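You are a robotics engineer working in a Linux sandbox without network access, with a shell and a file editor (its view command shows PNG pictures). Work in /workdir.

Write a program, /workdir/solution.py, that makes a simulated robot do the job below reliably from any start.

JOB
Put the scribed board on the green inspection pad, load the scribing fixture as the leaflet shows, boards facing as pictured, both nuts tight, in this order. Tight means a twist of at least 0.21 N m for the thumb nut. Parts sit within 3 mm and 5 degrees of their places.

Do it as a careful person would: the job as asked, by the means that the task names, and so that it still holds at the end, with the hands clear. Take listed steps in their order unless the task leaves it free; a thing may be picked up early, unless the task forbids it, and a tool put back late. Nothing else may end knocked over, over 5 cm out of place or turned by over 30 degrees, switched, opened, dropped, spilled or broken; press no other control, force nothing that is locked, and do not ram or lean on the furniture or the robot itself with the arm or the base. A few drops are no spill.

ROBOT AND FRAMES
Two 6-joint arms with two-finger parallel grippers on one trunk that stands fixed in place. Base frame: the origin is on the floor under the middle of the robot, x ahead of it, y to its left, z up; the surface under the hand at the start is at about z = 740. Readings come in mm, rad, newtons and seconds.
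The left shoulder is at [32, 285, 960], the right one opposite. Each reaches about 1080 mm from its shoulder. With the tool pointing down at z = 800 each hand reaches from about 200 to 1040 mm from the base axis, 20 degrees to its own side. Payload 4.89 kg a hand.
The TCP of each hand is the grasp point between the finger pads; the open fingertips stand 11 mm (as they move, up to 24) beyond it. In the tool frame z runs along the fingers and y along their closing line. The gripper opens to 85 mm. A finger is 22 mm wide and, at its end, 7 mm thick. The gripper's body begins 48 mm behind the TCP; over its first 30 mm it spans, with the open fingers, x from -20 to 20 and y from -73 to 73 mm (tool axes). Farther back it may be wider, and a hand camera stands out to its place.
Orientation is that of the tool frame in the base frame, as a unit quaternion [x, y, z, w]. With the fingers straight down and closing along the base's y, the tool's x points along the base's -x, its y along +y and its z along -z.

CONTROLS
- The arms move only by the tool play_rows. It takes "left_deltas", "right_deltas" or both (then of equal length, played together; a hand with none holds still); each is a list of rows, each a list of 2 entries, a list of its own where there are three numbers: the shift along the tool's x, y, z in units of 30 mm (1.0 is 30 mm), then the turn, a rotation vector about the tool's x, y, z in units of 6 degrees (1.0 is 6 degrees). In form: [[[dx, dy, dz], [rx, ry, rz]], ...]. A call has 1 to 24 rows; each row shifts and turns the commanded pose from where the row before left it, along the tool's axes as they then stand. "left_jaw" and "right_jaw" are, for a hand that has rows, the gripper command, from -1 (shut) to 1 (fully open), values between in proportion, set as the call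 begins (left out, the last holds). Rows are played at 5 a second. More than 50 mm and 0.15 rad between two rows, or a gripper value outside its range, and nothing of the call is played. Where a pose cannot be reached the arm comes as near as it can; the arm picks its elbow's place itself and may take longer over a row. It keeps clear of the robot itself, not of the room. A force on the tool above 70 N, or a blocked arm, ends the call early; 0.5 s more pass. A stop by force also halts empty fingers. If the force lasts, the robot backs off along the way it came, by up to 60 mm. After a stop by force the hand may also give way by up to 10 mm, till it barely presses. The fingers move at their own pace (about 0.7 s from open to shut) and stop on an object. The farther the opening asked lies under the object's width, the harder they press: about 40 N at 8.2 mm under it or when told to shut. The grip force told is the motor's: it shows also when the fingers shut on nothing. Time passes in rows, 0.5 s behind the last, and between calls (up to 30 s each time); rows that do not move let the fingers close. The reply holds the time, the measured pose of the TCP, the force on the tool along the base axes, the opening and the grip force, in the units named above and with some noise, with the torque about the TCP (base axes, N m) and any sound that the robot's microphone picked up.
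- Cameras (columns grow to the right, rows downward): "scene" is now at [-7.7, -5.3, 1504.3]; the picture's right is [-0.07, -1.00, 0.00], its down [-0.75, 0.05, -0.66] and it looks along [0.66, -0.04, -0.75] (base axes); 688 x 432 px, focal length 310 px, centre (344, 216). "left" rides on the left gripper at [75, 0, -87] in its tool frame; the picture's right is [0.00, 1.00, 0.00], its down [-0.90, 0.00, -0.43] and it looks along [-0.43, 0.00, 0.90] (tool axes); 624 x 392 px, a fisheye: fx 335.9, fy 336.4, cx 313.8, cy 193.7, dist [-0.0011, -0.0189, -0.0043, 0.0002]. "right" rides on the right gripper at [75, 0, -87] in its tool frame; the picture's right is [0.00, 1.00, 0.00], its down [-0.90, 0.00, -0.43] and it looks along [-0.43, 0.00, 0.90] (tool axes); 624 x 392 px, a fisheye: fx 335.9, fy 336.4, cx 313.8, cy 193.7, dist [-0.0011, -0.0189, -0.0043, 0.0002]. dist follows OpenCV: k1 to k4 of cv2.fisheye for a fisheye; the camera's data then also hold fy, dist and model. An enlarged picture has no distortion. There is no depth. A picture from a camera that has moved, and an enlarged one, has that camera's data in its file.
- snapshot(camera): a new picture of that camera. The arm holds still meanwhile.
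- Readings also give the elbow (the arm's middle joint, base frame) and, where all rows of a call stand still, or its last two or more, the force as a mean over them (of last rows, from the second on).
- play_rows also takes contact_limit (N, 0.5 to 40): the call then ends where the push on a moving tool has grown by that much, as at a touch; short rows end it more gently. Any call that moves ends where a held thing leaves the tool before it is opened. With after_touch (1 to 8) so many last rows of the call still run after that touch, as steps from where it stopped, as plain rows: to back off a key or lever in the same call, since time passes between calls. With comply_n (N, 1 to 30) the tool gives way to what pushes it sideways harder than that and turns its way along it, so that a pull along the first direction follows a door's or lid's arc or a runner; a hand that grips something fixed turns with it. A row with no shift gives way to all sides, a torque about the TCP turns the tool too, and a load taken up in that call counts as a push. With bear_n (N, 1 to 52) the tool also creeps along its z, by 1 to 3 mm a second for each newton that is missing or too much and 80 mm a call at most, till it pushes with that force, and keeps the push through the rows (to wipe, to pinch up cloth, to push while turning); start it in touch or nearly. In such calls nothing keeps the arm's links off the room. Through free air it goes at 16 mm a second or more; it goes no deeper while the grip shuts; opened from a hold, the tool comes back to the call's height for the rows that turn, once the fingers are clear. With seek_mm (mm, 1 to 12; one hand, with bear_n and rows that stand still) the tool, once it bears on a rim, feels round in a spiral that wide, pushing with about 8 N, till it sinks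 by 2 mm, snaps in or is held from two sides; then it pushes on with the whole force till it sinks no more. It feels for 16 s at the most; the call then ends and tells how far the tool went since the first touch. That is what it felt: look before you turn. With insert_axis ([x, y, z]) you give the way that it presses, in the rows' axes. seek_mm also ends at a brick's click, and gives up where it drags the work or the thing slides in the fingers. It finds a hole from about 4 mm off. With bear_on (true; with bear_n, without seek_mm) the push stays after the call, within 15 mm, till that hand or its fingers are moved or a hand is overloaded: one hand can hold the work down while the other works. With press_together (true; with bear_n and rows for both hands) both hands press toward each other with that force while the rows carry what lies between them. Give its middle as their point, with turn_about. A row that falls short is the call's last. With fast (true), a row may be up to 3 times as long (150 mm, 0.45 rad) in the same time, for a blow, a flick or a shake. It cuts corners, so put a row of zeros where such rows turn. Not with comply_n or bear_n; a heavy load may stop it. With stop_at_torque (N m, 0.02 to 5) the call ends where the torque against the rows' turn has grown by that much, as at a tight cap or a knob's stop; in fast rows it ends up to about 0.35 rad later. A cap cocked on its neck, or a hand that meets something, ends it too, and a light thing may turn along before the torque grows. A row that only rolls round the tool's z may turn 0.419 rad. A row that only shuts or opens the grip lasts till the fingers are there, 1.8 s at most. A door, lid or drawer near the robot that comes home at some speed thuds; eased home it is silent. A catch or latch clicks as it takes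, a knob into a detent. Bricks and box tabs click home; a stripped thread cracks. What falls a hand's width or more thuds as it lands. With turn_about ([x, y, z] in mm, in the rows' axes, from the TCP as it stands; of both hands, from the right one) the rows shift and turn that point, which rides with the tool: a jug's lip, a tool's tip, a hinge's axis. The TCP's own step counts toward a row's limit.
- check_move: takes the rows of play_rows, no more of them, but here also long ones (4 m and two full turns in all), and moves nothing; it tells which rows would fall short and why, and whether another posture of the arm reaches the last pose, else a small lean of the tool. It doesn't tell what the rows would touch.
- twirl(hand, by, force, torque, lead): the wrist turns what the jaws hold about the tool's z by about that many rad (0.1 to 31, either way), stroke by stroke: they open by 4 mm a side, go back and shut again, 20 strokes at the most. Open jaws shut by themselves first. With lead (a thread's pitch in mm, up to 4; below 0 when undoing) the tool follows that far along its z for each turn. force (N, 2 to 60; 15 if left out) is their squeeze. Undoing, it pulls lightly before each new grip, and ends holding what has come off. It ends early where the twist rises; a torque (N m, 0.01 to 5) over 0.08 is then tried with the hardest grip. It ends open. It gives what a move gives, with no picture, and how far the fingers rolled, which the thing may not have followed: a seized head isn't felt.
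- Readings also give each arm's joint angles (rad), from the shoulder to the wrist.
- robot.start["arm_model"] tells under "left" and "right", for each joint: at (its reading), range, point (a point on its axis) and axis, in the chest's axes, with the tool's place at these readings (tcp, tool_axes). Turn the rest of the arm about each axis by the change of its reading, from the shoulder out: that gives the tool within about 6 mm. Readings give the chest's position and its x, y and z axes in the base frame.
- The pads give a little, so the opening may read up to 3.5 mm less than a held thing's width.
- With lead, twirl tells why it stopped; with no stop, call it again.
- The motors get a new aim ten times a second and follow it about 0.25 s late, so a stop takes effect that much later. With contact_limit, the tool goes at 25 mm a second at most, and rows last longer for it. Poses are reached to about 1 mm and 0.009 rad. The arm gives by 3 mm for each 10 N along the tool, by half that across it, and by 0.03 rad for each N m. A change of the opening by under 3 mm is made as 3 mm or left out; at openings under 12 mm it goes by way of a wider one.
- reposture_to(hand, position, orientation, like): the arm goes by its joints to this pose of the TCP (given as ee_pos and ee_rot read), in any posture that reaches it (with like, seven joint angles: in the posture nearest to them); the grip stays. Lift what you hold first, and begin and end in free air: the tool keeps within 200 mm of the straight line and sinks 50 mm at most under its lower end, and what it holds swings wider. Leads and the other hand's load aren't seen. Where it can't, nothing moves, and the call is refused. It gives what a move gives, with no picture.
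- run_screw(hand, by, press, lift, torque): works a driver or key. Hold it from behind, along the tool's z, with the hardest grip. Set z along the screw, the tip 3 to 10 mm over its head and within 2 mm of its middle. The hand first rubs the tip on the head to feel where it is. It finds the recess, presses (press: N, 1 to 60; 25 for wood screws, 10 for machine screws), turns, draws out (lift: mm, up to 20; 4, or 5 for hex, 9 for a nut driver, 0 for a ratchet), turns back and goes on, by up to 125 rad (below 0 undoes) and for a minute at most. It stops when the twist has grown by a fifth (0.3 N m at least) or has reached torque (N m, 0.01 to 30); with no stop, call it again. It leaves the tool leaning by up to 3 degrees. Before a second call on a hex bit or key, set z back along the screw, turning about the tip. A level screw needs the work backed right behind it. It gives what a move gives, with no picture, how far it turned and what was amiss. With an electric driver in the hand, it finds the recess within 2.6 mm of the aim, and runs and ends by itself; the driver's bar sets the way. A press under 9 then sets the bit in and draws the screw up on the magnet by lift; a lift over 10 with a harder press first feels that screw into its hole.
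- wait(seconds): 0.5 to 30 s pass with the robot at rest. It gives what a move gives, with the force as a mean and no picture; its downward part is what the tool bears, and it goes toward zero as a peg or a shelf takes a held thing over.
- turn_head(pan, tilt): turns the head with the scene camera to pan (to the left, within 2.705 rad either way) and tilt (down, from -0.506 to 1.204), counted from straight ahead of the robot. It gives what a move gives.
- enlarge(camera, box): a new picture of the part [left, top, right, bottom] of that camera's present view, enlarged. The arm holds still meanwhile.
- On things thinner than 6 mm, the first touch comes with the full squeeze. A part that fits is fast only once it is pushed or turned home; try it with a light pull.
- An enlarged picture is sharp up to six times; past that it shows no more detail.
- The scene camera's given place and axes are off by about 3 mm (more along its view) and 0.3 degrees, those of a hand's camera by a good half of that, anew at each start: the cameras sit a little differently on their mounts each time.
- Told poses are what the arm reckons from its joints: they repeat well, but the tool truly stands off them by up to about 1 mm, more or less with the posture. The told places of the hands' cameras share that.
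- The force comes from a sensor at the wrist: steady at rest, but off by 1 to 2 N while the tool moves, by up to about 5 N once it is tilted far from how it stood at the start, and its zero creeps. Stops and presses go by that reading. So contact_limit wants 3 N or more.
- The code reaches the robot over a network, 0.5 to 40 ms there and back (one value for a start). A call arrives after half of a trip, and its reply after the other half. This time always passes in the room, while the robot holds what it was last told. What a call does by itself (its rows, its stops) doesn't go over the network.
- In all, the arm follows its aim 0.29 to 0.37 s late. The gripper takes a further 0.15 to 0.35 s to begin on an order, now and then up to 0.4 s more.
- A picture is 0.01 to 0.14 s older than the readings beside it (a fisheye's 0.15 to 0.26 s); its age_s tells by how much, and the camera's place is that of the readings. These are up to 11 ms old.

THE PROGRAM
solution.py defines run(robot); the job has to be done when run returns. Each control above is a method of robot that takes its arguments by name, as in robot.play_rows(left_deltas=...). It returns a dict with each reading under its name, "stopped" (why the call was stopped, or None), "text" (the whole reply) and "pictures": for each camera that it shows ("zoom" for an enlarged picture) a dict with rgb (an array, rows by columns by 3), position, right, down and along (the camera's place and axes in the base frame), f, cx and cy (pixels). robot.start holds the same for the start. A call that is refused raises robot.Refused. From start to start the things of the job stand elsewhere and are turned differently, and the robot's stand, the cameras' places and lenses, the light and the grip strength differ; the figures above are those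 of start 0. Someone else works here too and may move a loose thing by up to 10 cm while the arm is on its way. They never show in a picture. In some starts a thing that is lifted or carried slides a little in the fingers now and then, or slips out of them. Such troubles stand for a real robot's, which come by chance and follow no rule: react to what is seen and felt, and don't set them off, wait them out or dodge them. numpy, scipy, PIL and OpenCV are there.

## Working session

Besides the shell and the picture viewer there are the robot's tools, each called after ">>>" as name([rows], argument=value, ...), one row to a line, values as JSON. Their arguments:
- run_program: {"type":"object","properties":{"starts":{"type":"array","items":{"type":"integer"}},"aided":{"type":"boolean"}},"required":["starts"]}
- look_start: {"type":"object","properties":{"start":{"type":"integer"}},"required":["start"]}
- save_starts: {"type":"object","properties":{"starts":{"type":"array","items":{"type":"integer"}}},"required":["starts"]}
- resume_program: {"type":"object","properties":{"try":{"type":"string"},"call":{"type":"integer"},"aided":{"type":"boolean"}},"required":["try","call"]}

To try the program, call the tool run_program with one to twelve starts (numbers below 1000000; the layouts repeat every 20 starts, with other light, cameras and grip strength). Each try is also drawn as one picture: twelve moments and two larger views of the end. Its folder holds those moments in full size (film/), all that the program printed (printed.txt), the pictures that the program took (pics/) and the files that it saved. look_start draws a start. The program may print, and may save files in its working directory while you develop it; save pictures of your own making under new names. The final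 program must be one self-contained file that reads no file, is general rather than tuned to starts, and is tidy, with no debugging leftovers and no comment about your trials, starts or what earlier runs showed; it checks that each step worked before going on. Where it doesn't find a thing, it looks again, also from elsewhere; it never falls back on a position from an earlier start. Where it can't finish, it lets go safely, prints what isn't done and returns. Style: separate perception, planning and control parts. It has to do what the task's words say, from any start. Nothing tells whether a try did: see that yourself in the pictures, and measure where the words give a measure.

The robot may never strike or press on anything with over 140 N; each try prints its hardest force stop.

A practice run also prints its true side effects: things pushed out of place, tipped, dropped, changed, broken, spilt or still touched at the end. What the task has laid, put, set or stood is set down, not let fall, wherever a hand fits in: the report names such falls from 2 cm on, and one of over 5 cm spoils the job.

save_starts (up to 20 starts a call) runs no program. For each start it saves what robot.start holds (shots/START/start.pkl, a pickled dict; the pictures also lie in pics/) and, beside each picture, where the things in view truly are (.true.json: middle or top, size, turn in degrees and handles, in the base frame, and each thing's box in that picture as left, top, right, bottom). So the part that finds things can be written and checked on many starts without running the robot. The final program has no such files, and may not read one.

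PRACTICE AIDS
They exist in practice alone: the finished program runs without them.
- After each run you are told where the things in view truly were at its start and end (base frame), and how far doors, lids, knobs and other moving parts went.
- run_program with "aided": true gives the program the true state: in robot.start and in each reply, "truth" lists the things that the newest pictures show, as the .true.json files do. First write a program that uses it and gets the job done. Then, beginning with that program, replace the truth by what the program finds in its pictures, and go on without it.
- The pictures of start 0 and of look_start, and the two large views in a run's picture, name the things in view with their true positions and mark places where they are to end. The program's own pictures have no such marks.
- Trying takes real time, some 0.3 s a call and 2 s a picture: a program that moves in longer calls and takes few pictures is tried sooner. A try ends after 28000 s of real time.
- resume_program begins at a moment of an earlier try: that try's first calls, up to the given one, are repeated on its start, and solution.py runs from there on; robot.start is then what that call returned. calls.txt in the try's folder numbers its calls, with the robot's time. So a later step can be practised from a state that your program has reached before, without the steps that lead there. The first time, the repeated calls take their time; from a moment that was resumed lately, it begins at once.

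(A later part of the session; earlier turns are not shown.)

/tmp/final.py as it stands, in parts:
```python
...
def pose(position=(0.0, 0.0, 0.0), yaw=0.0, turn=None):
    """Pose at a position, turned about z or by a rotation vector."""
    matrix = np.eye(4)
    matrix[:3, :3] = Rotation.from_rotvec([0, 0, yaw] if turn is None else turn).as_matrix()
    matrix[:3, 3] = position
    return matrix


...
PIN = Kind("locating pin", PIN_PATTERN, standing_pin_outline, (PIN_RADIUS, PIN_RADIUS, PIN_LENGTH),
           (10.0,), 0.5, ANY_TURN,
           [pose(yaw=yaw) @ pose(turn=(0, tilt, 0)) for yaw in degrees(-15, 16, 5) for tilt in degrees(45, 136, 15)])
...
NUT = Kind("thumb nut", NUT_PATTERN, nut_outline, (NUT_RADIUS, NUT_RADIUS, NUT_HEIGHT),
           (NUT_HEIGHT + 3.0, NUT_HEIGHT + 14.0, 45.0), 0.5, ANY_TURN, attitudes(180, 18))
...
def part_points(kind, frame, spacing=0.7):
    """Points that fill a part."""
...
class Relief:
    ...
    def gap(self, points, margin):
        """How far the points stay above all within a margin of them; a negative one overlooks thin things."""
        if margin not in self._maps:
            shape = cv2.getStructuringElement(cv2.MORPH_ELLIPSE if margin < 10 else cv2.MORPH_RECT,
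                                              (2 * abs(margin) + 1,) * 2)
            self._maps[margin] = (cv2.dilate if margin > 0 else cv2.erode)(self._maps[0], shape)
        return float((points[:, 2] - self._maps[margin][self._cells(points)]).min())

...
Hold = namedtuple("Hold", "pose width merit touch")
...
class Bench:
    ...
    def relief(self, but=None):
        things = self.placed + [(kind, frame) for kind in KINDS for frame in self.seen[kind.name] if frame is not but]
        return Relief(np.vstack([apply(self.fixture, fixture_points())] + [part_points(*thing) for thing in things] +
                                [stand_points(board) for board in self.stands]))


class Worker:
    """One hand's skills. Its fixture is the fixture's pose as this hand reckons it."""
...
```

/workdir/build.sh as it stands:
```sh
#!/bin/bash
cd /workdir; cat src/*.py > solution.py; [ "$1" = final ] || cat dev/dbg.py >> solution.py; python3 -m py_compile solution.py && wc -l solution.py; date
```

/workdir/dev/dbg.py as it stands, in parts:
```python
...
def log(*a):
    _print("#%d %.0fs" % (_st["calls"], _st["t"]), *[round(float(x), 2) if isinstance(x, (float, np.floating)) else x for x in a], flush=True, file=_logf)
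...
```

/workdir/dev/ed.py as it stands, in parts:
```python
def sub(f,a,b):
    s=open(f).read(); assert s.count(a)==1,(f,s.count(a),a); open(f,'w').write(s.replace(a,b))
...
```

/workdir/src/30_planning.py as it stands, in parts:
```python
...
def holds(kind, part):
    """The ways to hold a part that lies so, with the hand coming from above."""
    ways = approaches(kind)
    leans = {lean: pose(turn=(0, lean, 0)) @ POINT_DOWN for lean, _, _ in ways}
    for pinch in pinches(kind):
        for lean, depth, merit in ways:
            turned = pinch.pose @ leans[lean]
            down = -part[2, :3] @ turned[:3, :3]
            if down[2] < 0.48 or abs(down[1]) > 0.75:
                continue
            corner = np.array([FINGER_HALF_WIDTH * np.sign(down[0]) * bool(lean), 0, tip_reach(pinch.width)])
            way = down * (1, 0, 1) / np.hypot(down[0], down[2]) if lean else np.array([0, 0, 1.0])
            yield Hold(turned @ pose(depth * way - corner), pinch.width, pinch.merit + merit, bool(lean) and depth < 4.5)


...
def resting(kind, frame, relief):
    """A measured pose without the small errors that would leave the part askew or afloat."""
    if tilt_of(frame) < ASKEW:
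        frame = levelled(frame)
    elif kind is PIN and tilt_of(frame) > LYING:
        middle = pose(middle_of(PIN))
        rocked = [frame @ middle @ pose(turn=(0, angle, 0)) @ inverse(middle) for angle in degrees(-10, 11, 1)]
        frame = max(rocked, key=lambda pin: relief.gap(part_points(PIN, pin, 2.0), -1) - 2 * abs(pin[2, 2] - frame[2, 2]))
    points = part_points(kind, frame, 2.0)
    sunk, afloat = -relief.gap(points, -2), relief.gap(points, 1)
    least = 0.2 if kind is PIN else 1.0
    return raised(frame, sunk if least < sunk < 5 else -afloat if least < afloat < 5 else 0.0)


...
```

```bash
cd /workdir && sed -n 330,530p src/50_task.py; cat dev/ed.py; cat resume.sh hook.sh; ls hooks
```

```text
        """Get the hand empty and clear after a mishap."""
        hand = self.hand
        hand.rest()
        hand.aim = hand.pose
        if hand.holds_load():
            self.set_aside()
        else:
            self.let_go()

    def persist(self, action, is_done=lambda: False):
        """Try a step till it works."""
        self.tried = []
        for attempt in range(ATTEMPTS):
            try:
                if attempt:
                    self.recover()
                return (attempt and is_done()) or action()
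            except Trouble as trouble:
                print(f"Trying again: {trouble}")
                last = trouble
        raise Impasse(last)

    def fetch(self, kind, goal, slack=1.5):
        def once():
            self.take(kind, goal)
            self.place(goal, slack)
            self.let_go()
            if not self.confirm(kind, goal):
                raise Trouble(f"the {kind.name} does not rest in its place")
        self.persist(once, lambda: self.confirm(kind, goal))

    # ---- Nuts

    def nut_height(self, seat):
        """How high a nut on a stud stands over its seat, or None if the stud has none."""
        hand = self.hand
        if hand.opening < 2 * NUT_RADIUS + 10:
            hand.jaws(2 * NUT_RADIUS + 13)
        self.stand_over(seat)
        view = hand.view(box_points(NUT, raised(seat, 6), 12))
        found = [measure(view, NUT, raised(seat, height), guided=True) for height in (0, 5, 10)]
        heights = [nut[2, 3] - seat[2, 3] for nut in found if nut is not None and distance(nut, seat) < 3]
        return np.median(heights) if heights else None

    def straddle_nut(self, seat, yaw=None):
        """Centre the open fingers on the nut of a stud; returns how high it stands over its seat."""
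        hand, height = self.hand, self.nut_height(seat)
        if height is None:
            self.bench.seen[NUT.name].insert(0, seat)
            raise Trouble("the thumb nut is not on its stud")
        tips = raised(seat, height - NUT_HEIGHT + 3.5)[:3, 3]
        target = hand_pose(tips + (0, 0, tip_reach(2 * NUT_RADIUS)), hand_yaw(hand.pose) if yaw is None else yaw)
        hand.settle(raised(target, max(hand.pose[2, 3] - target[2, 3], 0)))
        hand.feel(target, step=3.0)
        return height

    def spin_nut(self, angle, twist=RUN_TWIST):
        return self.hand.twirl(by=angle, force=15, torque=twist, lead=np.copysign(THREAD_PITCH, angle))

    def is_tight(self, seat):
        """Give the nut on a stud a firm turn and measure the twist; one that binds above its seat is backed off."""
        self.straddle_nut(seat, FIRM_TURN / 2)
        if self.hand.wring(FIRM_TURN, FIRM_TWIST) < TIGHT_TWIST:
            return False
        self.let_go()
        if self.confirm(NUT, seat):
            return True
        self.straddle_nut(seat)
        self.spin_nut(-2 * np.pi, 2 * RUN_TWIST)
        return False

    def tighten(self, seat):
        """Run the nut on a stud down till it is tight on its seat."""
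        for _ in range(ATTEMPTS):
            nearly_down = self.straddle_nut(seat) < THREAD_PITCH
            if (self.spin_nut(15) or nearly_down) and self.is_tight(seat):
                return
        raise Trouble("the thumb nut does not come tight")

    def fit_nut(self, seat):
        def once():
            if self.nut_height(seat) is None:
                start = raised(seat, STUD_TOP - MASK_SEAT - 6.5)
                self.take(NUT, start)
                self.place(start, 4.0)
                self.hand.load = None
                self.spin_nut(9)
            self.tighten(seat)
        self.persist(once)


class Job:
    """The steps of the job: boards with the left hand, all else with the right."""

    def __init__(self, robot):
        hands = Hand(robot, "left"), Hand(robot, "right")
        self.bench = Bench(robot, hands)
        self.left, self.right = (Worker(hand, self.bench) for hand in hands)
        self.loaded = []
        self.steps = [("measuring the fixture", self.prepare),
                      ("clearing loose nuts away", self.clear_nuts),
                      ("the scribed board on the pad", self.unload),
                      ("six boards in the nests", self.load_boards),
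                      ("two pins in the bushes", self.insert_pins),
                      ("the mask on the pins", self.lay_mask),
                      ("both nuts tight", self.fit_nuts),
                      ("a last look at the scribed board", self.unload)]

    def prepare(self):
        self.left.persist(lambda: self.bench.survey((BOARD, SCRIBED, MASK, NUT, HOLDER, PAD)))
        for worker in (self.left, self.right):
            worker.persist(worker.calibrate)

    def clear_nuts(self):
        worker = self.right
        pad = worker.persist(lambda: worker.find(PAD))

        def clear_one():
            for nut in worker.look(NUT, apply(worker.fixture, (-20, 0, -NEST_HEIGHT)), 170):
                if in_the_way(nut, worker.fixture, pad):
                    worker.pick(NUT, nut, nut)
                    worker.set_aside()
                    return True
            return False

        for _ in range(ATTEMPTS):
            if not worker.persist(clear_one):
                return
        raise Impasse("a thumb nut stays in the way")

    def unload(self):
        worker = self.left
        for _ in range(3):
            goal = raised(worker.persist(lambda: worker.find(PAD)), BOARD_THICKNESS)
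            if worker.persist(lambda: worker.confirm(SCRIBED, goal)):
                return
            worker.fetch(SCRIBED, goal, slack=7.0)
        raise Impasse("the scribed board does not stay on the pad")

    def worker_for(self, kind):
        return self.left if kind is BOARD else self.right

    def load(self, kind, seats):
        """Bring parts to their seats in the fixture, then check all that has been loaded so far."""
        missing, checker = [(kind, pose(seat)) for seat in seats], self.worker_for(kind)
        self.loaded += missing
        for _ in range(3):
            for part, seat in missing:
                worker = self.worker_for(part)
                worker.fetch(part, worker.fixture @ seat)
            missing = [(part, seat) for part, seat in self.loaded[::-1]
                       if not checker.persist(lambda: checker.confirm(part, checker.fixture @ seat))]
            if not missing:
                return
        raise Impasse(f"a {missing[0][0].name} does not stay in its place")

    def load_boards(self):
        self.load(BOARD, [(*nest, BOARD_THICKNESS) for nest in NESTS])

    def insert_pins(self):
        self.load(PIN, [(*bush, BASE_TOP + PIN_LENGTH) for bush in BUSHES])

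    def lay_mask(self):
        self.right.fetch(MASK, self.right.fixture @ pose((0, 0, MASK_SEAT)))

    def fit_nuts(self):
        """Fit both nuts, and go over the first again once the second has drawn the mask down."""
        worker = self.right
        seats = [worker.fixture @ pose((*stud, MASK_SEAT + NUT_HEIGHT)) for stud in STUDS]
        for seat in seats:
            worker.fit_nut(seat)
        if not worker.persist(lambda: worker.is_tight(seats[0])):
            worker.fit_nut(seats[0])

    def run(self):
        while self.steps:
            self.steps[0][1]()
            self.steps.pop(0)

    def stand_clear(self):
        for worker in (self.left, self.right):
            if worker.hand.load:
                worker.recover()
        self.bench.park()


def run(robot):
    job = Job(robot)
    try:
        job.run()
    except (Impasse, Trouble, robot.Refused) as reason:
        print(f"Stopped: {reason}. Not done: {'; '.join(name for name, _ in job.steps)}.")
    try:
        job.stand_clear()
    except (Trouble, robot.Refused) as reason:
        print(f"The hands are not parked: {reason}")
def sub(f,a,b):
    s=open(f).read(); assert s.count(a)==1,(f,s.count(a),a); open(f,'w').write(s.replace(a,b))
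g,p,pl,c,t=['/workdir/src/'+n for n in ('10_geometry.py','20_perception.py','30_planning.py','40_control.py','50_task.py')]
#!/bin/bash
# resume.sh try call [hookfile]
cd /workdir; ./build.sh
python3 - "$@" <<'PY'
import sys,zlib,base64
b=base64.b64encode(zlib.compress(open('runs/%s/state%03d.pkl'%(sys.argv[1],int(sys.argv[2])),'rb').read())).decode()
with open('solution.py','a') as f:
    f.write('_BLOB = "%s"\n'%b)
    if len(sys.argv)>3: f.write(open(sys.argv[3]).read())
PY
#!/bin/bash
# hook.sh hookfile "settings"
cd /workdir; ./build.sh; echo "$2" >> solution.py; cat $1 >> solution.py
droppin.py
drops.py
h.py
one.py
pinch.py
probe.py
rec.py
```

```bash
cd /workdir && python3 - <<'E'
import sys; sys.path.insert(0,'dev')
from ed import *
sub(pl,"""            yield Hold(turned @ pose(depth * way - corner), pinch.width, pinch.merit + merit, bool(lean) and depth < 4.5)
""","""            touch = bool(lean) and depth < 4.5
            yield Hold(turned @ pose(depth * way - corner), pinch.width, pinch.merit + merit, touch)
""")
sub(pl,"""        frame = max(rocked, key=lambda pin: relief.gap(part_points(PIN, pin, 2.0), -1) - 2 * abs(pin[2, 2] - frame[2, 2]))
""","""        frame = max(rocked, key=lambda pin: relief.gap(part_points(PIN, pin, 2.0), -1) -
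                    2 * abs(pin[2, 2] - frame[2, 2]))
""")
E
awk 'length>120 {print FILENAME": "FNR": "length}' src/*.py; cat dev/dbg.py; cat hooks/drops.py; ls runs | tail -20; tail -40 runs/032_start37/calls.txt; ls runs/032_start37 | grep state | tail
```

```text
# ---- development aids
import pickle, time as _time
np.set_printoptions(precision=2, suppress=True, linewidth=220)
_st = {"n": 0, "calls": 0, "t": 0}
_logf = open("log.txt", "w")
def P(f):
    if f is None: return "None"
    return "[%.2f %.2f %.2f|%.1f %.1f %.1f]" % (*f[:3, 3], *np.degrees(Rotation.from_matrix(pose(yaw=-yaw_of(f))[:3, :3] @ f[:3, :3]).as_rotvec()[:2]), np.degrees(yaw_of(f)))
_print = print
def log(*a):
    _print("#%d %.0fs" % (_st["calls"], _st["t"]), *[round(float(x), 2) if isinstance(x, (float, np.floating)) else x for x in a], flush=True, file=_logf)
def print(*a):
    log("PRINT", *a); _print("#%d" % _st["calls"], *a)
def _savev(view, name, kind=None, frames=()):
    im = np.clip(view.rgb, 0, 255).astype(np.uint8)[..., ::-1].copy()
    for frame in frames:
        for e in outline_of(kind, frame)(apply(inverse(frame), view.eye)):
            pts = apply(frame, e.points)
            if len(pts):
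                for (u, v), s in zip(view.project(pts), view.sees(pts)):
                    if abs(u) < 2000 and abs(v) < 2000:
                        cv2.circle(im, (int(u * 16), int(v * 16)), 16, (0, 255, 0) if s else (0, 0, 255), -1, cv2.LINE_AA, 4)
    name = "d%03d_%s" % (_st["calls"], name)
    cv2.imwrite(name + ".jpg", im, [cv2.IMWRITE_JPEG_QUALITY, 80])
    lens = {k: v for k, v in view.lens.items() if k != "rgb"}
    pickle.dump(dict(call=_st["calls"], lens=lens, pose=view.pose, tool=view.tool, opening=view.opening, frames=list(frames), kind=kind and kind.name,
                     gains=np.mean(view.rgb, (0, 1)) / np.mean(view.lens["rgb"], (0, 1))), open(name + ".pkl", "wb"))
_fits = []
_fit_outline = fit_outline
def fit_outline(*a, **k):
    f = _fit_outline(*a, **k); _fits.append(round(f.support, 2)); return f
_measure = measure
def measure(view, kind, expected, *a, **k):
    _fits.clear(); r = _measure(view, kind, expected, *a, **k)
    log("measure", kind.name.split()[-1], P(r), "rel", P(None if r is None else inverse(expected) @ r), _fits,
        "tool", P(None if r is None else POINT_DOWN @ inverse(view.tool) @ r), "open", view.opening)
    _savev(view, "m_" + kind.name.split()[-1], kind, [expected if r is None else r]); return r
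_recognise = recognise
def recognise(views, kind, centre, half, *a, **k):
    t = _time.process_time(); r = _recognise(views, kind, centre, half, *a, **k)
    log("recognise", kind.name.split()[-1], np.round(centre[:2]), half, ["%s %.2f" % (P(f.pose), f.support) for f in r], "cpu", _time.process_time() - t)
    for i, view in enumerate(views): _savev(view, "r%d_" % i + kind.name.split()[-1], kind, [f.pose for f in r if f.support > DOUBTFUL])
    return r
_standing_pins = standing_pins
def standing_pins(views, *a):
    _fits.clear(); r = _standing_pins(views, *a)
    log("standing", ["%s %.2f" % (P(f.pose), f.support) for f in r], _fits)
    for i, view in enumerate(views): _savev(view, "r%d_standing" % i, PIN, [f.pose for f in r])
    return r
_calibrate = calibrate
def calibrate(s, f):
    r = _calibrate(s, f); log("calib", [len(x[1]) for x in s], P(r[0]), P(r[1]), r[2]); return r
_plan_grasp = plan_grasp
def plan_grasp(kind, part, *a, **k):
    t = _time.process_time(); g = _plan_grasp(kind, part, *a, **k)
    log("grasp", kind.name, P(part), *(("->", P(g.pose @ POINT_DOWN), "dz", g.pose[2, 3] - part[2, 3], [round(float(x), 1) for x in g[1:]], "ov", overlap(g.pose, g[1:3], a[1], a[2])) if g else ()), "cpu", _time.process_time() - t); return g
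def _wrap(cls, name, show):
    f = getattr(cls, name)
    def g(self, *a, **k):
        r = f(self, *a, **k); show(self, r, *a, **k); return r
    setattr(cls, name, g)
_wrap(Bench, "survey", lambda s, r, kinds, *a, **k: log("survey", P(s.fixture), {k.name.split()[-1] + str(i): np.round(f[:2, 3]).tolist() for k in kinds for i, f in enumerate(s.seen[k.name])}))
_wrap(Hand, "feel", lambda s, r, t, *a, **k: log("feel", r, s.pose[:3, 3] - t[:3, 3], s.force))
_wrap(Hand, "press", lambda s, r, *a, **k: log("press", a, k, P(s.pose @ POINT_DOWN), s.force))
_wrap(Hand, "twirl", lambda s, r, *a, **k: log("twirl", k, r, P(s.pose @ POINT_DOWN), _st.get("extra")))
class _Spy:
    def __init__(s, robot):
        s._r = robot; s.start = robot.start; s.Refused = robot.Refused; s.last = {}
    def __getattr__(s, name):
        f = getattr(s._r, name)
        def call(**kw):
            r = f(**kw); _st["calls"] += 1; _st["t"] = r.get("time_s", _st["t"])
            txt = r["text"]; _st["truth"] = r.get("truth")
            _st["extra"] = [l for l in txt.split("\n") if l.startswith(("fingers", "strokes"))]
            if r.get("stopped") and "changed by as much" not in r["stopped"] and name != "twirl": log("STOP", r["stopped"], r.get("left_ee_pos"), r.get("right_ee_pos"))
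            for l in txt.split("\n"):
                if "sound" in l or "heard" in l: log("SOUND", l)
            return r
        return call
_KINDS = {k.name: k for k in list(globals().values()) if isinstance(k, Kind)}
import io, base64, zlib
class _Pk(pickle.Pickler):
    def persistent_id(s, o):
        if isinstance(o, _Spy): return "robot"
        if isinstance(o, Kind): return o.name
def _state(job):
    objs = dict(bench=job.bench, left=job.left, right=job.right, lh=job.left.hand, rh=job.right.hand, lc=job.left.hand.camera, rc=job.right.hand.camera, sc=job.bench.camera)
    st = {}
    for n, o in objs.items():
        st[n] = {k: (("Load", *v) if isinstance(v, Load) else ({**v, "rgb": np.zeros(v["rgb"].shape[:2] + (0,))} if k == "lens" else (vars(v) if k == "arm" else v))) for k, v in vars(o).items() if k not in ("robot", "hands", "camera", "hand", "bench")}
    st["loaded"] = job.loaded
    return st
def _checkpoint():
    job = _st.get("job")
    if job is not None:
        with open("state%03d.pkl" % _st["calls"], "wb") as f: _Pk(f).dump((len(job.steps), _st["calls"], _state(job)))
        log("checkpoint")
def _restore(spy, blob):
    class U(pickle.Unpickler):
        def persistent_load(s, i): return spy if i == "robot" else _KINDS[i]
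    n, _st["calls"], st = U(io.BytesIO(zlib.decompress(base64.b64decode(blob)))).load()
    new = lambda c: c.__new__(c)
    objs = dict(bench=new(Bench), left=new(Worker), right=new(Worker), lh=new(Hand), rh=new(Hand), lc=new(Camera), rc=new(Camera), sc=new(Camera))
    for name, o in objs.items():
        for k, v in st[name].items():
            if k == "arm": w = new(Arm); vars(w).update(v); v = w
            if isinstance(v, tuple) and v and isinstance(v[0], str) and v[0] == "Load": v = Load(*v[1:])
            setattr(o, k, v)
        o.robot = spy
    b = objs["bench"]; b.hands = objs["lh"], objs["rh"]; b.camera = objs["sc"]
    for w, h, c in (("left", "lh", "lc"), ("right", "rh", "rc")):
        objs[w].hand, objs[w].bench, objs[h].camera = objs[h], b, objs[c]
    g = globals(); keep = g["Hand"], g["Bench"], g["Worker"]
    g["Hand"] = lambda r, side: objs[side[0] + "h"]; g["Bench"] = lambda *a: b; g["Worker"] = lambda h, *a: objs[h.side]
    job = _Job(spy); g["Hand"], g["Bench"], g["Worker"] = keep
    job.steps = job.steps[len(job.steps) - n:]; job.loaded = st["loaded"]
    return job
for _n in ("find", "recover"):
    def _mk(f):
        def g(self, *a, **k):
            _checkpoint(); return f(self, *a, **k)
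        return g
    setattr(Worker, _n, _mk(getattr(Worker, _n)))
_Job = Job
_BLOB = None
_HOOK = None
def Job(spy):
    job = _st["job"] = _restore(spy, _BLOB) if _BLOB else _Job(spy)
    if _HOOK: _HOOK(job)
    return job
_run = run
def run(robot):
    _run(_Spy(robot))
def _dump(name, views, **extra):
    pickle.dump(dict(views=[dict(lens=v.lens, pose=v.pose, tool=v.tool, opening=v.opening, gains=v.rgb.mean((0, 1)) / v.lens["rgb"].mean((0, 1))) for v in views], **extra), open("s%03d_%s.pkl" % (_st["calls"], name), "wb"))
def _drop(w, target, fraction):
    h = w.hand
    way = [h.aim] + carrying_route(h.aim, target, h.load, w.bench.relief(), h.arm, w.fixture)[:-1]
    poses = [p for a, b in zip(way[1:], way[2:]) if not np.allclose(a, b) for p in interpolate(a, b, h.arm, 20.0, 0.14)]
    k = int(fraction * len(poses))
    h.move([way[1]] + poses[:max(k - 2, 0)], 20.1)
    h.follow(poses[max(k - 2, 0):k + 1], 20.1, **{h.side + "_jaw": (h.opening + 3.5) / 42.5 - 1})
    log("DROPPED", P(h.pose @ h.load.pose))
def _sample(w, kind, name):
    h = w.hand; guess = h.pose[:3, 3].copy(); h.load = None
    h.jaws(85); guess[2] = TABLE_Z + 20
    wide, near = [], []
    for y in (-40, 40):
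        w.travel(look_pose(guess + (0, y, 0), w.fixture)); wide.append(h.view(guess + corners(140, 140)))
        truth = [t for t in _st["truth"] or [] if kind.name.split()[-1] in str(t.get("name", t)) and "holder" not in str(t)]
    log("truth", [(t.get("centre"), t.get("tilt"), t.get("yaw")) for t in truth])
    cs = [np.array(t["centre"]) for t in truth if "centre" in t and all(np.linalg.norm(np.array(t["centre"]) - o) > 2 for o in _st.setdefault("old", []) + [f[:3, 3] - (0, 0, k.size[2] / 2) for k, f in w.bench.placed])]
    c = min(cs, key=lambda c: np.linalg.norm(c - guess)) if cs else guess
    _st["old"].append(c)
    for y in (40, -40):
        w.travel(look_pose(c + (0, y, 0), w.fixture, TABLE_Z + 125)); near.append(h.view(c + corners(45, 45)))
    _dump(name, wide + near, guess=guess, truth=c, fixture=w.fixture, placed=[(k.name, f) for k, f in w.bench.placed], seen=w.bench.seen)
    cv2.imwrite("s%03d_%s.jpg" % (_st["calls"], name), np.clip(near[0].rgb, 0, 255).astype(np.uint8)[..., ::-1])
    return c
_follow = Hand.follow
def follow(self, *a, **k):
    r = _follow(self, *a, **k)
    if not r and self._miss() > 3.5: log("MISS", self.side, self.pose[:3, 3] - self.aim[:3, 3], P(self.aim @ POINT_DOWN))
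    return r
Hand.follow = follow

_play = Hand._play
def play(self, rows, **k):
    r = _play(self, rows, **k)
    if "wring" in _st: _st["wring"].append((round(float(self.torque[2]), 2), self.opening))
    return r
Hand._play = play
_wring = Hand.wring
def _nutyaw(self):
    self.robot.snapshot(camera="right") if _st.get("truth") is not None else None
    return [t["yaw"] for t in _st.get("truth") or [] if "nut" in t["name"] and np.linalg.norm(np.array(t["centre"][:2]) - self.pose[:2, 3]) < 10]
def wring(self, *a):
    before = _nutyaw(self); _st["wring"] = []; z = self.torque[2]
    r = _wring(self, *a); w = _st.pop("wring")
    log("wring", r, "zero", z, "yaw", before, _nutyaw(self), "grip", _st.get("grip"), [x[0] for x in w[1:-1]], P(self.pose @ POINT_DOWN))
    return r
Hand.wring = wring
_read = Hand._read
def read(self, reply):
    r = _read(self, reply)
    if self.grip_force > 5: _st["grip"] = self.grip_force
    return r
Hand._read = read
def _HOOK(job):
    rng = np.random.default_rng(int(abs(job.left.hand.pose[0, 3] * 1000)) + SEED)
    done = set()
    lower = Worker.lower
    def dropping(self, goal, slack):
        kind = self.hand.load.kind
        key = kind.name, tuple(np.round(goal[:2, 3], -1))
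        if key not in done:
            done.add(key)
            if rng.random() < ODDS[kind.name.split()[-1] if kind is not SCRIBED else "scribed"]:
                h = self.hand
                _drop(self, raised(plan_placing(h.load, goal, h.arm, self.fixture), LEAD_IN[kind.name] + 8), rng.uniform(0.1, 1.0))
                raise Trouble("forced drop of " + kind.name)
        return lower(self, goal, slack)
    Worker.lower = dropping
033_start0
033_start1
033_start2
033_start3
033_start4
033_start5
033_start6
033_start7
033_start8
033_start9
034_start10
034_start11
034_start12
034_start13
034_start14
034_start15
034_start16
034_start17
034_start18
034_start19
505 1053.0 s play_rows
506 1053.8 s play_rows
507 1054.6 s play_rows
508 1056.3 s play_rows
509 1057.3 s wait
510 1057.3 s snapshot
511 1058.5 s play_rows
512 1059.5 s wait
513 1061.1 s play_rows
514 1061.1 s enlarge
515 1063.6 s play_rows
516 1063.6 s enlarge
517 1065.7 s play_rows
518 1069.9 s play_rows
519 1069.9 s snapshot
520 1070.9 s wait
521 1072.9 s play_rows
522 1073.9 s wait
523 1074.7 s play_rows
524 1075.5 s play_rows
525 1076.4 s play_rows
526 1077.2 s play_rows
527 1078.0 s play_rows
528 1079.4 s play_rows
529 1080.4 s wait
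530 1080.4 s snapshot
531 1081.7 s play_rows
532 1082.7 s wait
533 1084.3 s play_rows
534 1084.3 s enlarge
535 1085.8 s play_rows
536 1086.8 s wait
537 1091.4 s play_rows
538 1094.2 s play_rows
539 1094.2 s enlarge
540 1095.7 s play_rows
541 1095.7 s enlarge
542 1097.5 s play_rows
543 1097.5 s enlarge
544 1101.1 s play_rows
state162.pkl
state188.pkl
state216.pkl
state249.pkl
state287.pkl
state314.pkl
state357.pkl
state392.pkl
state452.pkl
state534.pkl
```

```bash
cd /workdir && sed -n 1,380p src/20_perception.py
```

```text
# =============================================================================
# Perception: pictures in, poses out
# =============================================================================

TABLE_COLOUR = np.array([124.0, 129.0, 139.0])
HUES = {"copper": (5, 30, 0.38), "brass": (31, 66, 0.45), "green": (95, 165, 0.28),
        "blue": (200, 240, 0.36)}

Match = namedtuple("Match", "score pose")
Fit = namedtuple("Fit", "pose support visible")
Edges = namedtuple("Edges", "points along outward channel sign")


def camera_pose(picture):
    frame = pose(picture["position"])
    frame[:3, :3] = np.column_stack([picture["right"], picture["down"], picture["along"]])
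    return frame


def to_pixels(lens, local):
    """Pixels of points given in a camera's frame, through its own lens."""
    x, y, z = np.moveaxis(local, -1, 0)
    if lens.get("model") == "fisheye":
        radius = np.maximum(np.hypot(x, y), 1e-9)
        angle = np.arctan2(radius, z)
        scale = angle * np.polyval([*lens["dist"][::-1], 1.0], angle ** 2) / radius
    else:
        scale = 1.0 / np.maximum(z, 1e-3)
    return np.stack([lens["cx"] + lens["f"] * x * scale,
                     lens["cy"] + lens.get("fy", lens["f"]) * y * scale], -1)


def sample(image, pixels, outside=None):
    """Image values at the pixels; beyond the image, the given value or the nearest."""
    if not pixels.size:
        return np.zeros(pixels.shape[:-1])
    pixels = pixels.astype(np.float32)
    return cv2.remap(image, pixels[..., 0], pixels[..., 1], cv2.INTER_LINEAR, borderValue=outside or 0,
                     borderMode=cv2.BORDER_REPLICATE if outside is None else cv2.BORDER_CONSTANT)


def white_balance(picture):
    """Channel gains that give the table top its known colour."""
    grid = np.mgrid[330:760:6, -520:520:6]
    table = np.stack([grid[0], grid[1], np.full(grid[0].shape, TABLE_Z)], -1)
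    pixels = to_pixels(picture, apply(inverse(camera_pose(picture)), table))
    colours = sample(picture["rgb"], pixels, 0).reshape(-1, 3).astype(float)
    colours = colours[(colours.min(1) > 55) & (colours.min(1) > 0.72 * colours.max(1))]
    return TABLE_COLOUR / np.median(colours, axis=0)


class View:
    """A white-balanced picture with the pose of its camera."""

    def __init__(self, picture, gains, mount=np.eye(4), tool=None, opening=None):
        self.lens = picture
        self.told = camera_pose(picture)
        self.pose = self.told @ mount
        self.tool, self.opening = tool, opening
        self.rgb = cv2.GaussianBlur((picture["rgb"] * gains).astype(np.float32), (0, 0), 0.8)
        self._channels = {}

    @property
    def eye(self):
        return self.pose[:3, 3]

    def project(self, points):
        return to_pixels(self.lens, apply(inverse(self.pose), points))

    def scale(self, point):
        """Pixels per mm at a point."""
        return self.lens["f"] / max(apply(inverse(self.pose), point)[2], 1.0)

    def at_height(self, point, z):
        """The point of height z on the same line of sight."""
        ray = point - self.eye
        return self.eye + ray * (z - self.eye[2]) / ray[2]

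    def sees(self, points):
        """Which points are in the picture and not behind the hand's own gripper."""
        pixels = self.project(points)
        height, width = self.rgb.shape[:2]
        seen = np.all((pixels > 4) & (pixels < (width - 5, height - 5)), axis=-1)
        if self.tool is not None:
            eye = apply(inverse(self.tool), self.eye)
            rays = apply(inverse(self.tool), points) - eye + 1e-9
            for low, high in np.array(BODY_BOXES + finger_boxes(self.opening)):
                first, second = (low - (1.5, 0.5, 1.5) - eye) / rays, (high + (1.5, 0.5, 1.5) - eye) / rays
                enter = np.minimum(first, second).max(-1)
                seen &= ~((enter < np.maximum(first, second).min(-1)) & (enter < 1))
        return seen

    def channel(self, name):
        if name not in self._channels:
            self._channels[name] = self._make_channel(name).astype(np.float32)
        return self._channels[name]

    def _make_channel(self, name):
        red, green, blue = np.moveaxis(self.rgb, -1, 0)
        if name in HUES:
            low, high, least = HUES[name]
            hue, saturation, value = np.moveaxis(cv2.cvtColor(self.rgb, cv2.COLOR_RGB2HSV), -1, 0)
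            return (hue > low) & (hue < high) & (saturation > least) & (value > 40)
        if name == "gleam":
            scale = self.scale(self.at_height(self.eye + self.pose[:3, 2], TABLE_Z))
            wide, narrow = (cv2.getStructuringElement(cv2.MORPH_ELLIPSE, (int(mm * scale) | 1,) * 2) for mm in (11, 6))
            return (np.minimum(cv2.morphologyEx(self.channel("grey"), cv2.MORPH_TOPHAT, wide) / 50, 1) *
                    (1 - cv2.dilate(self.channel("copper"), narrow)))
        return {"grey": lambda: (red + green + blue) / 3, "white": lambda: blue,
                "yellowness": lambda: (red + green) / 2 - blue, "blueness": lambda: blue - red,
                "greenness": lambda: green - (red + blue) / 2,
                "dark": lambda: np.clip((120 - self.channel("grey")) / 40, 0, 1)}[name]()

    def gradient(self, name, blur):
        """A channel's smoothed gradient, evened out so that faint edges count nearly as strong ones do."""
        if (name, blur) not in self._channels:
            slopes = blur * np.dstack(np.gradient(cv2.GaussianBlur(self.channel(name), (0, 0), blur))[::-1])
            size = np.linalg.norm(slopes, axis=-1, keepdims=True)
            self._channels[name, blur] = (slopes / (size + (4 if name == "grey" else 12))).astype(np.float32)
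        return self._channels[name, blur]

    def rectify(self, name, frame, half, step):
        """A channel on the x-y plane of a frame; rows run along x, columns along y."""
        counts = np.round(np.array(half) / step).astype(int)
        grid = np.mgrid[-counts[0]:counts[0] + 1, -counts[1]:counts[1] + 1] * step
        points = np.stack([grid[0], grid[1], np.zeros(grid[0].shape)], -1)
        image = self.channel(name)
        blur = 0.4 * step * self.scale(frame[:3, 3])
        if blur > 1:
            image = cv2.GaussianBlur(image, (0, 0), blur)
        outside = TABLE_COLOUR.mean() if name == "grey" else 0.0
        return sample(image, self.project(apply(frame, points)), outside), points


# ---- Finding things: patterns matched in rectified pictures ------------------

Pattern = namedtuple("Pattern", "channel radius step yaws least regions")


def in_rectangles(x, y, rectangles, margin=0.0):
    return np.any([(abs(x - cx) < hx + margin) & (abs(y - cy) < hy + margin)
                   for cx, cy, hx, hy in rectangles], axis=0)


def board_regions(copper):
    def regions(x, y):
        field = in_rectangles(x, y, copper)
        return field, in_rectangles(x, y, [(0, 0, *BOARD_HALF)], 1.0) & ~field
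    return regions


def slab_regions(half, margin, holes=()):
    def regions(x, y):
        solid = in_rectangles(x, y, [(0, 0, *half)])
        if holes:
            solid &= ~in_rectangles(x, y, holes)
        return solid, in_rectangles(x, y, [(0, 0, *half)], margin) & ~solid
    return regions


def fixture_regions(x, y):
    nests = in_rectangles(x, y, [(*nest, *NEST_HALF) for nest in NESTS])
    return in_rectangles(x, y, [(0, 0, *BASE_HALF)], -8.0) & ~nests, nests


def nut_regions(x, y):
    radius = np.hypot(x, y)
    return (radius > 5) & (radius < NUT_RADIUS), (radius > NUT_RADIUS + 6) & (radius < 24)


def pin_regions(x, y):
    return (abs(x) < 19) & (abs(y) < 2.5), (abs(x) < 19) & (abs(y) > 4.5) & (abs(y) < 7)


def head_regions(x, y):
    radius = np.hypot(x, y)
    return radius < 3.2, (radius > 5.2) & (radius < 8)


def degrees(start, stop, step):
    return np.radians(np.arange(start, stop, step))


FIXTURE_PATTERN = Pattern("dark", 160, 2.0, degrees(-45, 46, 3), 0.6, fixture_regions)
PAD_PATTERN = Pattern("green", 105, 2.0, degrees(-90, 90, 5), 0.5, slab_regions(PAD_HALF, 10))
MASK_PATTERN = Pattern("blue", 165, 2.0, degrees(-90, 90, 2), 0.55,
                       slab_regions(MASK_HALF, 10, MASK_WINDOWS))
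HOLDER_PATTERN = Pattern("grey", 115, 1.5, degrees(0, 180, 2), 42, slab_regions(HOLDER_HALF, 10))
BOARD_PATTERN = Pattern("copper", 35, 1.0, degrees(0, 360, 4), 0.5, board_regions(BOARD_COPPER))
SCRIBED_PATTERN = Pattern("copper", 35, 1.0, degrees(-90, 90, 4), 0.5, board_regions(SCRIBED_COPPER))
NUT_PATTERN = Pattern("brass", 25, 1.0, [0.0], 0.6, nut_regions)
PIN_PATTERN = Pattern("gleam", 21, 0.75, degrees(0, 180, 5), 0.5, pin_regions)
HEAD_PATTERN = Pattern("gleam", 8, 0.5, [0.0], 0.4, head_regions)


def match(view, pattern, centre, half, apart):
    """Places on a level plane where the pattern fits, best first.

    The score is the channel's mean inside the pattern less its mean around it.
    """
    frame = pose(centre)
    image, points = view.rectify(pattern.channel, frame, np.add(half, (pattern.radius,) * 2),
                                 pattern.step)
    count = int(round(pattern.radius / pattern.step))
    u, v = np.mgrid[-count:count + 1, -count:count + 1] * pattern.step
    points = points[count:-count, count:-count]
    scores, yaws = np.full(points.shape[:2], -np.inf), np.zeros(points.shape[:2])
    for yaw in pattern.yaws:
        c, s = np.cos(yaw), np.sin(yaw)
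        inside, around = pattern.regions(c * u + s * v, c * v - s * u)
        weights = (inside / inside.sum() - around / around.sum()).astype(np.float32)
        score = cv2.matchTemplate(image, weights, cv2.TM_CCORR)
        yaws[score > scores] = yaw
        scores = np.maximum(scores, score)
    found = []
    while scores.max() > pattern.least:
        best = np.unravel_index(scores.argmax(), scores.shape)
        near = np.linalg.norm(points - points[best], axis=-1)
        top = (near < 4 * pattern.step) & (scores > 0.98 * scores[best])
        found.append(Match(scores[best], pose(apply(frame, points[top].mean(0)), yaws[best])))
        scores[near < apart] = -np.inf
    return found


def shown_on_leaflet(view, point, fixture):
    """Whether the line of sight to a point passes where the leaflet may stand."""
    eye, target = apply(inverse(fixture), [view.eye, point]) + (0, 0, NEST_HEIGHT)
    before, behind = (p[0] - LEAFLET_FOOT - LEAFLET_SLOPE * p[2] for p in (eye, target))
    if before >= 0 or behind <= 0:
        return False
    crossing = eye + (target - eye) * before / (before - behind)
    return LEAFLET_SPAN[0] < crossing[1] < LEAFLET_SPAN[1] and crossing[2] < LEAFLET_HEIGHT


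# ---- Measuring things: outlines fitted to the edges in pictures --------------

def line_edges(start, end, outward, channel, sign, spacing):
    """Edge points on a line; with sign 1 the channel falls outward, with 0 either way."""
    start, end = np.array(start, float), np.array(end, float)
    length = np.linalg.norm(end - start)
    shares = np.linspace(1.2 / length, 1 - 1.2 / length, max(2, int(length / spacing)))[:, None]
    ones = np.ones_like(shares)
    return Edges(start + shares * (end - start), ones * (end - start) / length,
                 ones * np.array(outward, float), channel, sign)


def rectangle_edges(rectangle, channel, sign, spacing):
    x, y, hx, hy = rectangle
    return ([line_edges((x + i * hx, y - hy, 0), (x + i * hx, y + hy, 0), (i, 0, 0), channel, sign, spacing)
             for i in (-1, 1)] +
            [line_edges((x - hx, y + j * hy, 0), (x + hx, y + j * hy, 0), (0, j, 0), channel, sign, spacing)
             for j in (-1, 1)])


def arc_edges(centre, radius, channel, sign, count, middle=0.0, half_span=np.pi):
    angles = middle + half_span * (2 * (np.arange(count) + 0.5) / count - 1)
    outward = np.stack([np.cos(angles), np.sin(angles), np.zeros(count)], -1)
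    return Edges(np.add(centre, radius * outward), np.cross((0, 0, 1.0), outward), outward, channel, sign)


def cylinder_edges(eye, radius, top, bottom, channel, sign, spacing):
    """Outline of a cylinder about z as seen from an eye: upper end, lower end and sides."""
    facing = np.arctan2(eye[1], eye[0])
    grazing = np.arccos(min(radius / max(np.hypot(eye[0], eye[1]), 1e-6), 1.0))
    edges = []
    for end, way in ((top, 1), (bottom, -1)):
        in_sight = way * (eye[2] - end) > 0
        middle, half_span = (facing + np.pi, np.pi - grazing) if in_sight else (facing, grazing)
        count = int(2 * half_span * radius / spacing) * int(in_sight or grazing > 1.0)
        arc = arc_edges((0, 0, end), radius, channel, sign, count, middle, half_span)
        edges.append(arc._replace(outward=arc.outward + (0, 0, way)))
    for angle in (facing - grazing, facing + grazing) * int(grazing > 1.0):
        side = np.array([np.cos(angle), np.sin(angle), 0.0])
        edges.append(line_edges(radius * side + (0, 0, top), radius * side + (0, 0, bottom),
                                side, channel, sign, spacing))
    return edges


def only(edges, keep):
    return edges._replace(points=edges.points[keep], along=edges.along[keep], outward=edges.outward[keep])


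def board_outline(copper):
    edges = [e for field in copper for e in rectangle_edges(field, "white", -1, 2.0)]
    return lambda eye: edges


def holder_outline(eye):
    return rectangle_edges((0, 0, *HOLDER_HALF), "grey", 1, 3.0)


def pad_outline(eye):
    return rectangle_edges((0, 0, *PAD_HALF), "greenness", 1, 3.0)


def mask_outline(eye):
    """Edges of the mask's top face that hide what lies below them, as seen from the eye."""
    edges = rectangle_edges((0, 0, *MASK_HALF), "blueness", 1, 4.0)
    edges += [e for window in MASK_WINDOWS for e in rectangle_edges(window, "blueness", -1, 3.0)]
    edges += [arc_edges((x, y, 0), radius, "blueness", -1, 16) for x, y, radius in MASK_HOLES]
    clean = []
    for e in edges:
        rays = eye - e.points
        behind_handle = e.points + rays * (HANDLE_HEIGHT / rays[:, 2:])
        hidden = np.any([in_rectangles(*(e.points + share * (behind_handle - e.points))[:, :2].T,
                                       [(0, 0, *HANDLE_HALF)], 1.5) for share in np.linspace(0, 1, 6)], axis=0)
        clean.append(only(e, (e.sign * np.sum(rays * e.outward, -1) < 0) & ~hidden))
    return clean


def clear_of(edges, eye, radius, top, bottom):
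    """The edge points whose line of sight misses a cylinder about z."""
    kept = []
    for e in edges:
        rays = (eye - e.points) / np.linalg.norm(eye - e.points, axis=1, keepdims=True)
        x, y, z = (e.points + np.arange(-28.0, 28.0, 1.0)[:, None, None] * rays).T
        kept.append(only(e, ~np.any((np.hypot(x, y) < radius) & (z < top) & (z > bottom), axis=1)))
    return kept


def nut_outline(eye):
    """The knurled rim and the boss under it, with the bore of the end that faces the eye."""
    rim, boss = (NUT_RADIUS, -0.4, -NUT_RIM), (BOSS_RADIUS, -NUT_RIM, -NUT_HEIGHT)
    edges = (clear_of(cylinder_edges(eye, *rim, "yellowness", 1, 1.2), eye, *boss) +
             clear_of(cylinder_edges(eye, *boss, "yellowness", 1, 1.2), eye, *rim))
    aside = np.hypot(*eye[:2])
    if abs(eye[2]) > 0.4 * aside:
        edges.append(arc_edges((0, 0, -NUT_HEIGHT * (eye[2] < 0)), NUT_BORE, "yellowness", -1, 30))
    return edges


def standing_pin_outline(eye):
    """The chamfered head and the upper flanks; the mirror-like rest shows no dependable edges."""
    return ([arc_edges((0, 0, -PIN_CHAMFER), PIN_RADIUS, "grey", 0, 36),
             arc_edges((0, 0, 0), PIN_RADIUS - PIN_CHAMFER, "grey", 0, 36)] +
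            cylinder_edges(eye, PIN_RADIUS, -PIN_CHAMFER, -28.0, "grey", 0, 2.0)[2:])


def lying_pin_outline(eye):
    """The flanks, and the near side of the rims at both ends."""
    ends = -PIN_CHAMFER, PIN_CHAMFER - PIN_LENGTH
    rims = [arc_edges((0, 0, end), PIN_RADIUS, "grey", 0, 16, np.arctan2(eye[1], eye[0]), 1.0) for end in ends]
    return ([rim._replace(outward=rim.outward + (0, 0, 5)) for rim in rims] +
            cylinder_edges(eye, PIN_RADIUS, *ends, "grey", 0, 1.5)[2:])


def outline_in_view(view, frame, outline):
    """The points of an outline that a view can show, and which of all points they are.

    With them come their pixels, the outward normals in the picture, their channels and signs.
    """
    parts = [e for e in outline(apply(inverse(frame), view.eye)) if len(e.points)]
    points, along, outward = (np.vstack([e[k] for e in parts]) for k in range(3))
    names = np.concatenate([[e.channel] * len(e.points) for e in parts])
    signs = np.concatenate([[e.sign] * len(e.points) for e in parts])
    seen = view.sees(apply(frame, points))
    points, along, outward, names, signs = (a[seen] for a in (points, along, outward, names, signs))
    pixels = view.project(apply(frame, points))
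    normals = (view.project(apply(frame, points + 0.05 * along)) - pixels)[:, ::-1] * (1, -1)
    normals /= np.linalg.norm(normals, axis=1, keepdims=True) + 1e-12
    normals *= np.sign(np.sum(normals * (view.project(apply(frame, points + 0.05 * outward)) - pixels), 1))[:, None]
    return seen, points, pixels, normals, names, signs


def find_edge_points(view, frame, outline, reach):
    """Search the picture across each visible outline point for its edge.

    Returns which points are visible and, for those, the points, the pixels found,
    the normals in the picture, the edges' signs and which of them have an edge.
    """
    seen, points, pixels, normals, names, signs = outline_in_view(view, frame, outline)
    tangents = normals[:, ::-1] * (1, -1)
    span = int(np.ceil(reach * view.scale(frame[:3, 3]))) + 2
    steps = np.arange(-span - 1, span + 2)
    profiles = np.zeros((len(points), len(steps)))
    for name in set(names):
        rows = names == name
        for aside in (-2, 0, 2):
            middle = pixels[rows] + aside * tangents[rows]
            profiles[rows] += sample(view.channel(name), middle[:, None] + steps[:, None] * normals[rows, None]) / 3
```

```bash
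cd /workdir && cat > hooks/backoff.py <<'E'
def _HOOK(job):
    confirm = Worker.confirm
    left = [1]
    def lying(self, kind, goal):
        r = confirm(self, kind, goal)
        if kind is NUT and left:
            left.pop(); log("FORCED not seated"); return False
        return r
    Worker.confirm = lying
E
./resume.sh 032_start37 452 hooks/backoff.py; grep -n "^45[0-4] " runs/032_start37/calls.txt; grep -n "#45[0-9] " runs/032_start37/log.txt | cut -c1-200 | head
```

```text
2156 solution.py
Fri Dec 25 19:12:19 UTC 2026
450:450 799.1 s enlarge
451:451 801.5 s play_rows
452:452 801.5 s enlarge
453:453 803.1 s play_rows
454:454 804.1 s wait
175:#450 799s measure nut [715.16 142.80 786.10|-0.3 -0.2 -0.1] rel [0.48 0.33 -0.97|-0.2 -0.3 0.0] [0.96] tool [0.75 0.74 -42.60|-0.0 -0.2 -21.7] open 53.1
176:#452 802s measure nut None rel None [0.0, 0.0] tool None open 53.1
177:#452 802s measure nut None rel None [0.0, 0.0] tool None open 53.1
178:#452 802s measure nut None rel None [0.0, 0.0] tool None open 53.1
179:#452 802s checkpoint
180:#458 808s recognise holder [ 634. -243.] 110 ['[631.49 -229.69 755.92|0.0 -0.0 101.9] 0.77', '[710.26 -279.64 755.97|0.0 -0.0 12.0] 0.09', '[653.08 -148.95 756.01|0.0 0.0 72.2] 0.08', '[682.89 -22
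181:#458 808s recognise nut [ 537. -170.] 120.0 ['[537.35 -170.58 754.51|-2.5 -1.7 0.1] 0.87'] cpu 1.87
182:#458 808s grasp thumb nut [537.35 -170.58 754.51|0.0 0.0 0.1] -> [537.35 -170.58 768.12|0.0 0.0 0.1] dz 13.62 [27.6, 39.6, 0.0] ov -0.0 cpu 0.1
```

>>> resume_program(try="032_start37", call=452)

```text
start 37: the program ran to its end; ended at 1266 s after 178 calls; force stops 0; side effects: none; picture: runs/035_start37/film.png
truly, at the start (base frame, mm): scribed board middle [679.0, 30.0, 765.0], turned -90.0 degrees; green inspection pad top [565.0, 30.0, 742.0], turned 90.0 degrees; small copper board middle [757.0, 416.0, 759.0], turned -106.0 degrees; small copper board middle [738.0, 355.0, 759.0], turned 70.0 degrees; small copper board middle [718.0, 294.0, 759.0], turned -111.0 degrees; small copper board middle [689.0, 438.0, 759.0], turned 75.0 degrees; small copper board middle [669.0, 377.0, 759.0], turned -107.0 degrees; small copper board middle [649.0, 316.0, 759.0], turned 69.0 degrees; window mask middle [847.0, -331.0, 755.0], turned 138.0 degrees; locating pin middle [620.0, -172.0, 766.0], turned 102.0 degrees; locating pin middle [630.0, -216.0, 766.0], turned 102.0 degrees; thumb nut middle [538.0, -170.0, 747.0], turned 89.0 degrees; thumb nut middle [604.0, -56.0, 747.0], turned -163.0 degrees; feed plate middle [703.0, 366.0, 749.0], turned -108.0 degrees; pin holder middle [635.0, -242.0, 748.0], turned -78.0 degrees
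truly, at the end (base frame, mm): scribed board middle [565.0, 29.0, 743.0], turned -90.0 degrees; green inspection pad top [565.0, 30.0, 742.0], turned 90.0 degrees; small copper board middle [751.0, 94.0, 765.0], turned -90.0 degrees; small copper board middle [679.0, -34.0, 765.0], turned -90.0 degrees; small copper board middle [679.0, 94.0, 765.0], turned -90.0 degrees; small copper board middle [679.0, 30.0, 765.0], turned -90.0 degrees; small copper board middle [751.0, 30.0, 765.0], turned -90.0 degrees; small copper board middle [751.0, -34.0, 765.0], turned -90.0 degrees; window mask middle [715.0, 30.0, 780.0], turned 90.0 degrees; locating pin middle [767.0, -83.0, 776.0], turned 102.0 degrees; locating pin middle [663.0, 143.0, 776.0], turned 101.0 degrees; thumb nut middle [715.0, -83.0, 779.0], turned 8.0 degrees; thumb nut middle [715.0, 143.0, 779.0], turned 88.0 degrees; feed plate middle [703.0, 366.0, 749.0], turned -108.0 degrees; pin holder middle [635.0, -242.0, 748.0], turned -78.0 degrees
```

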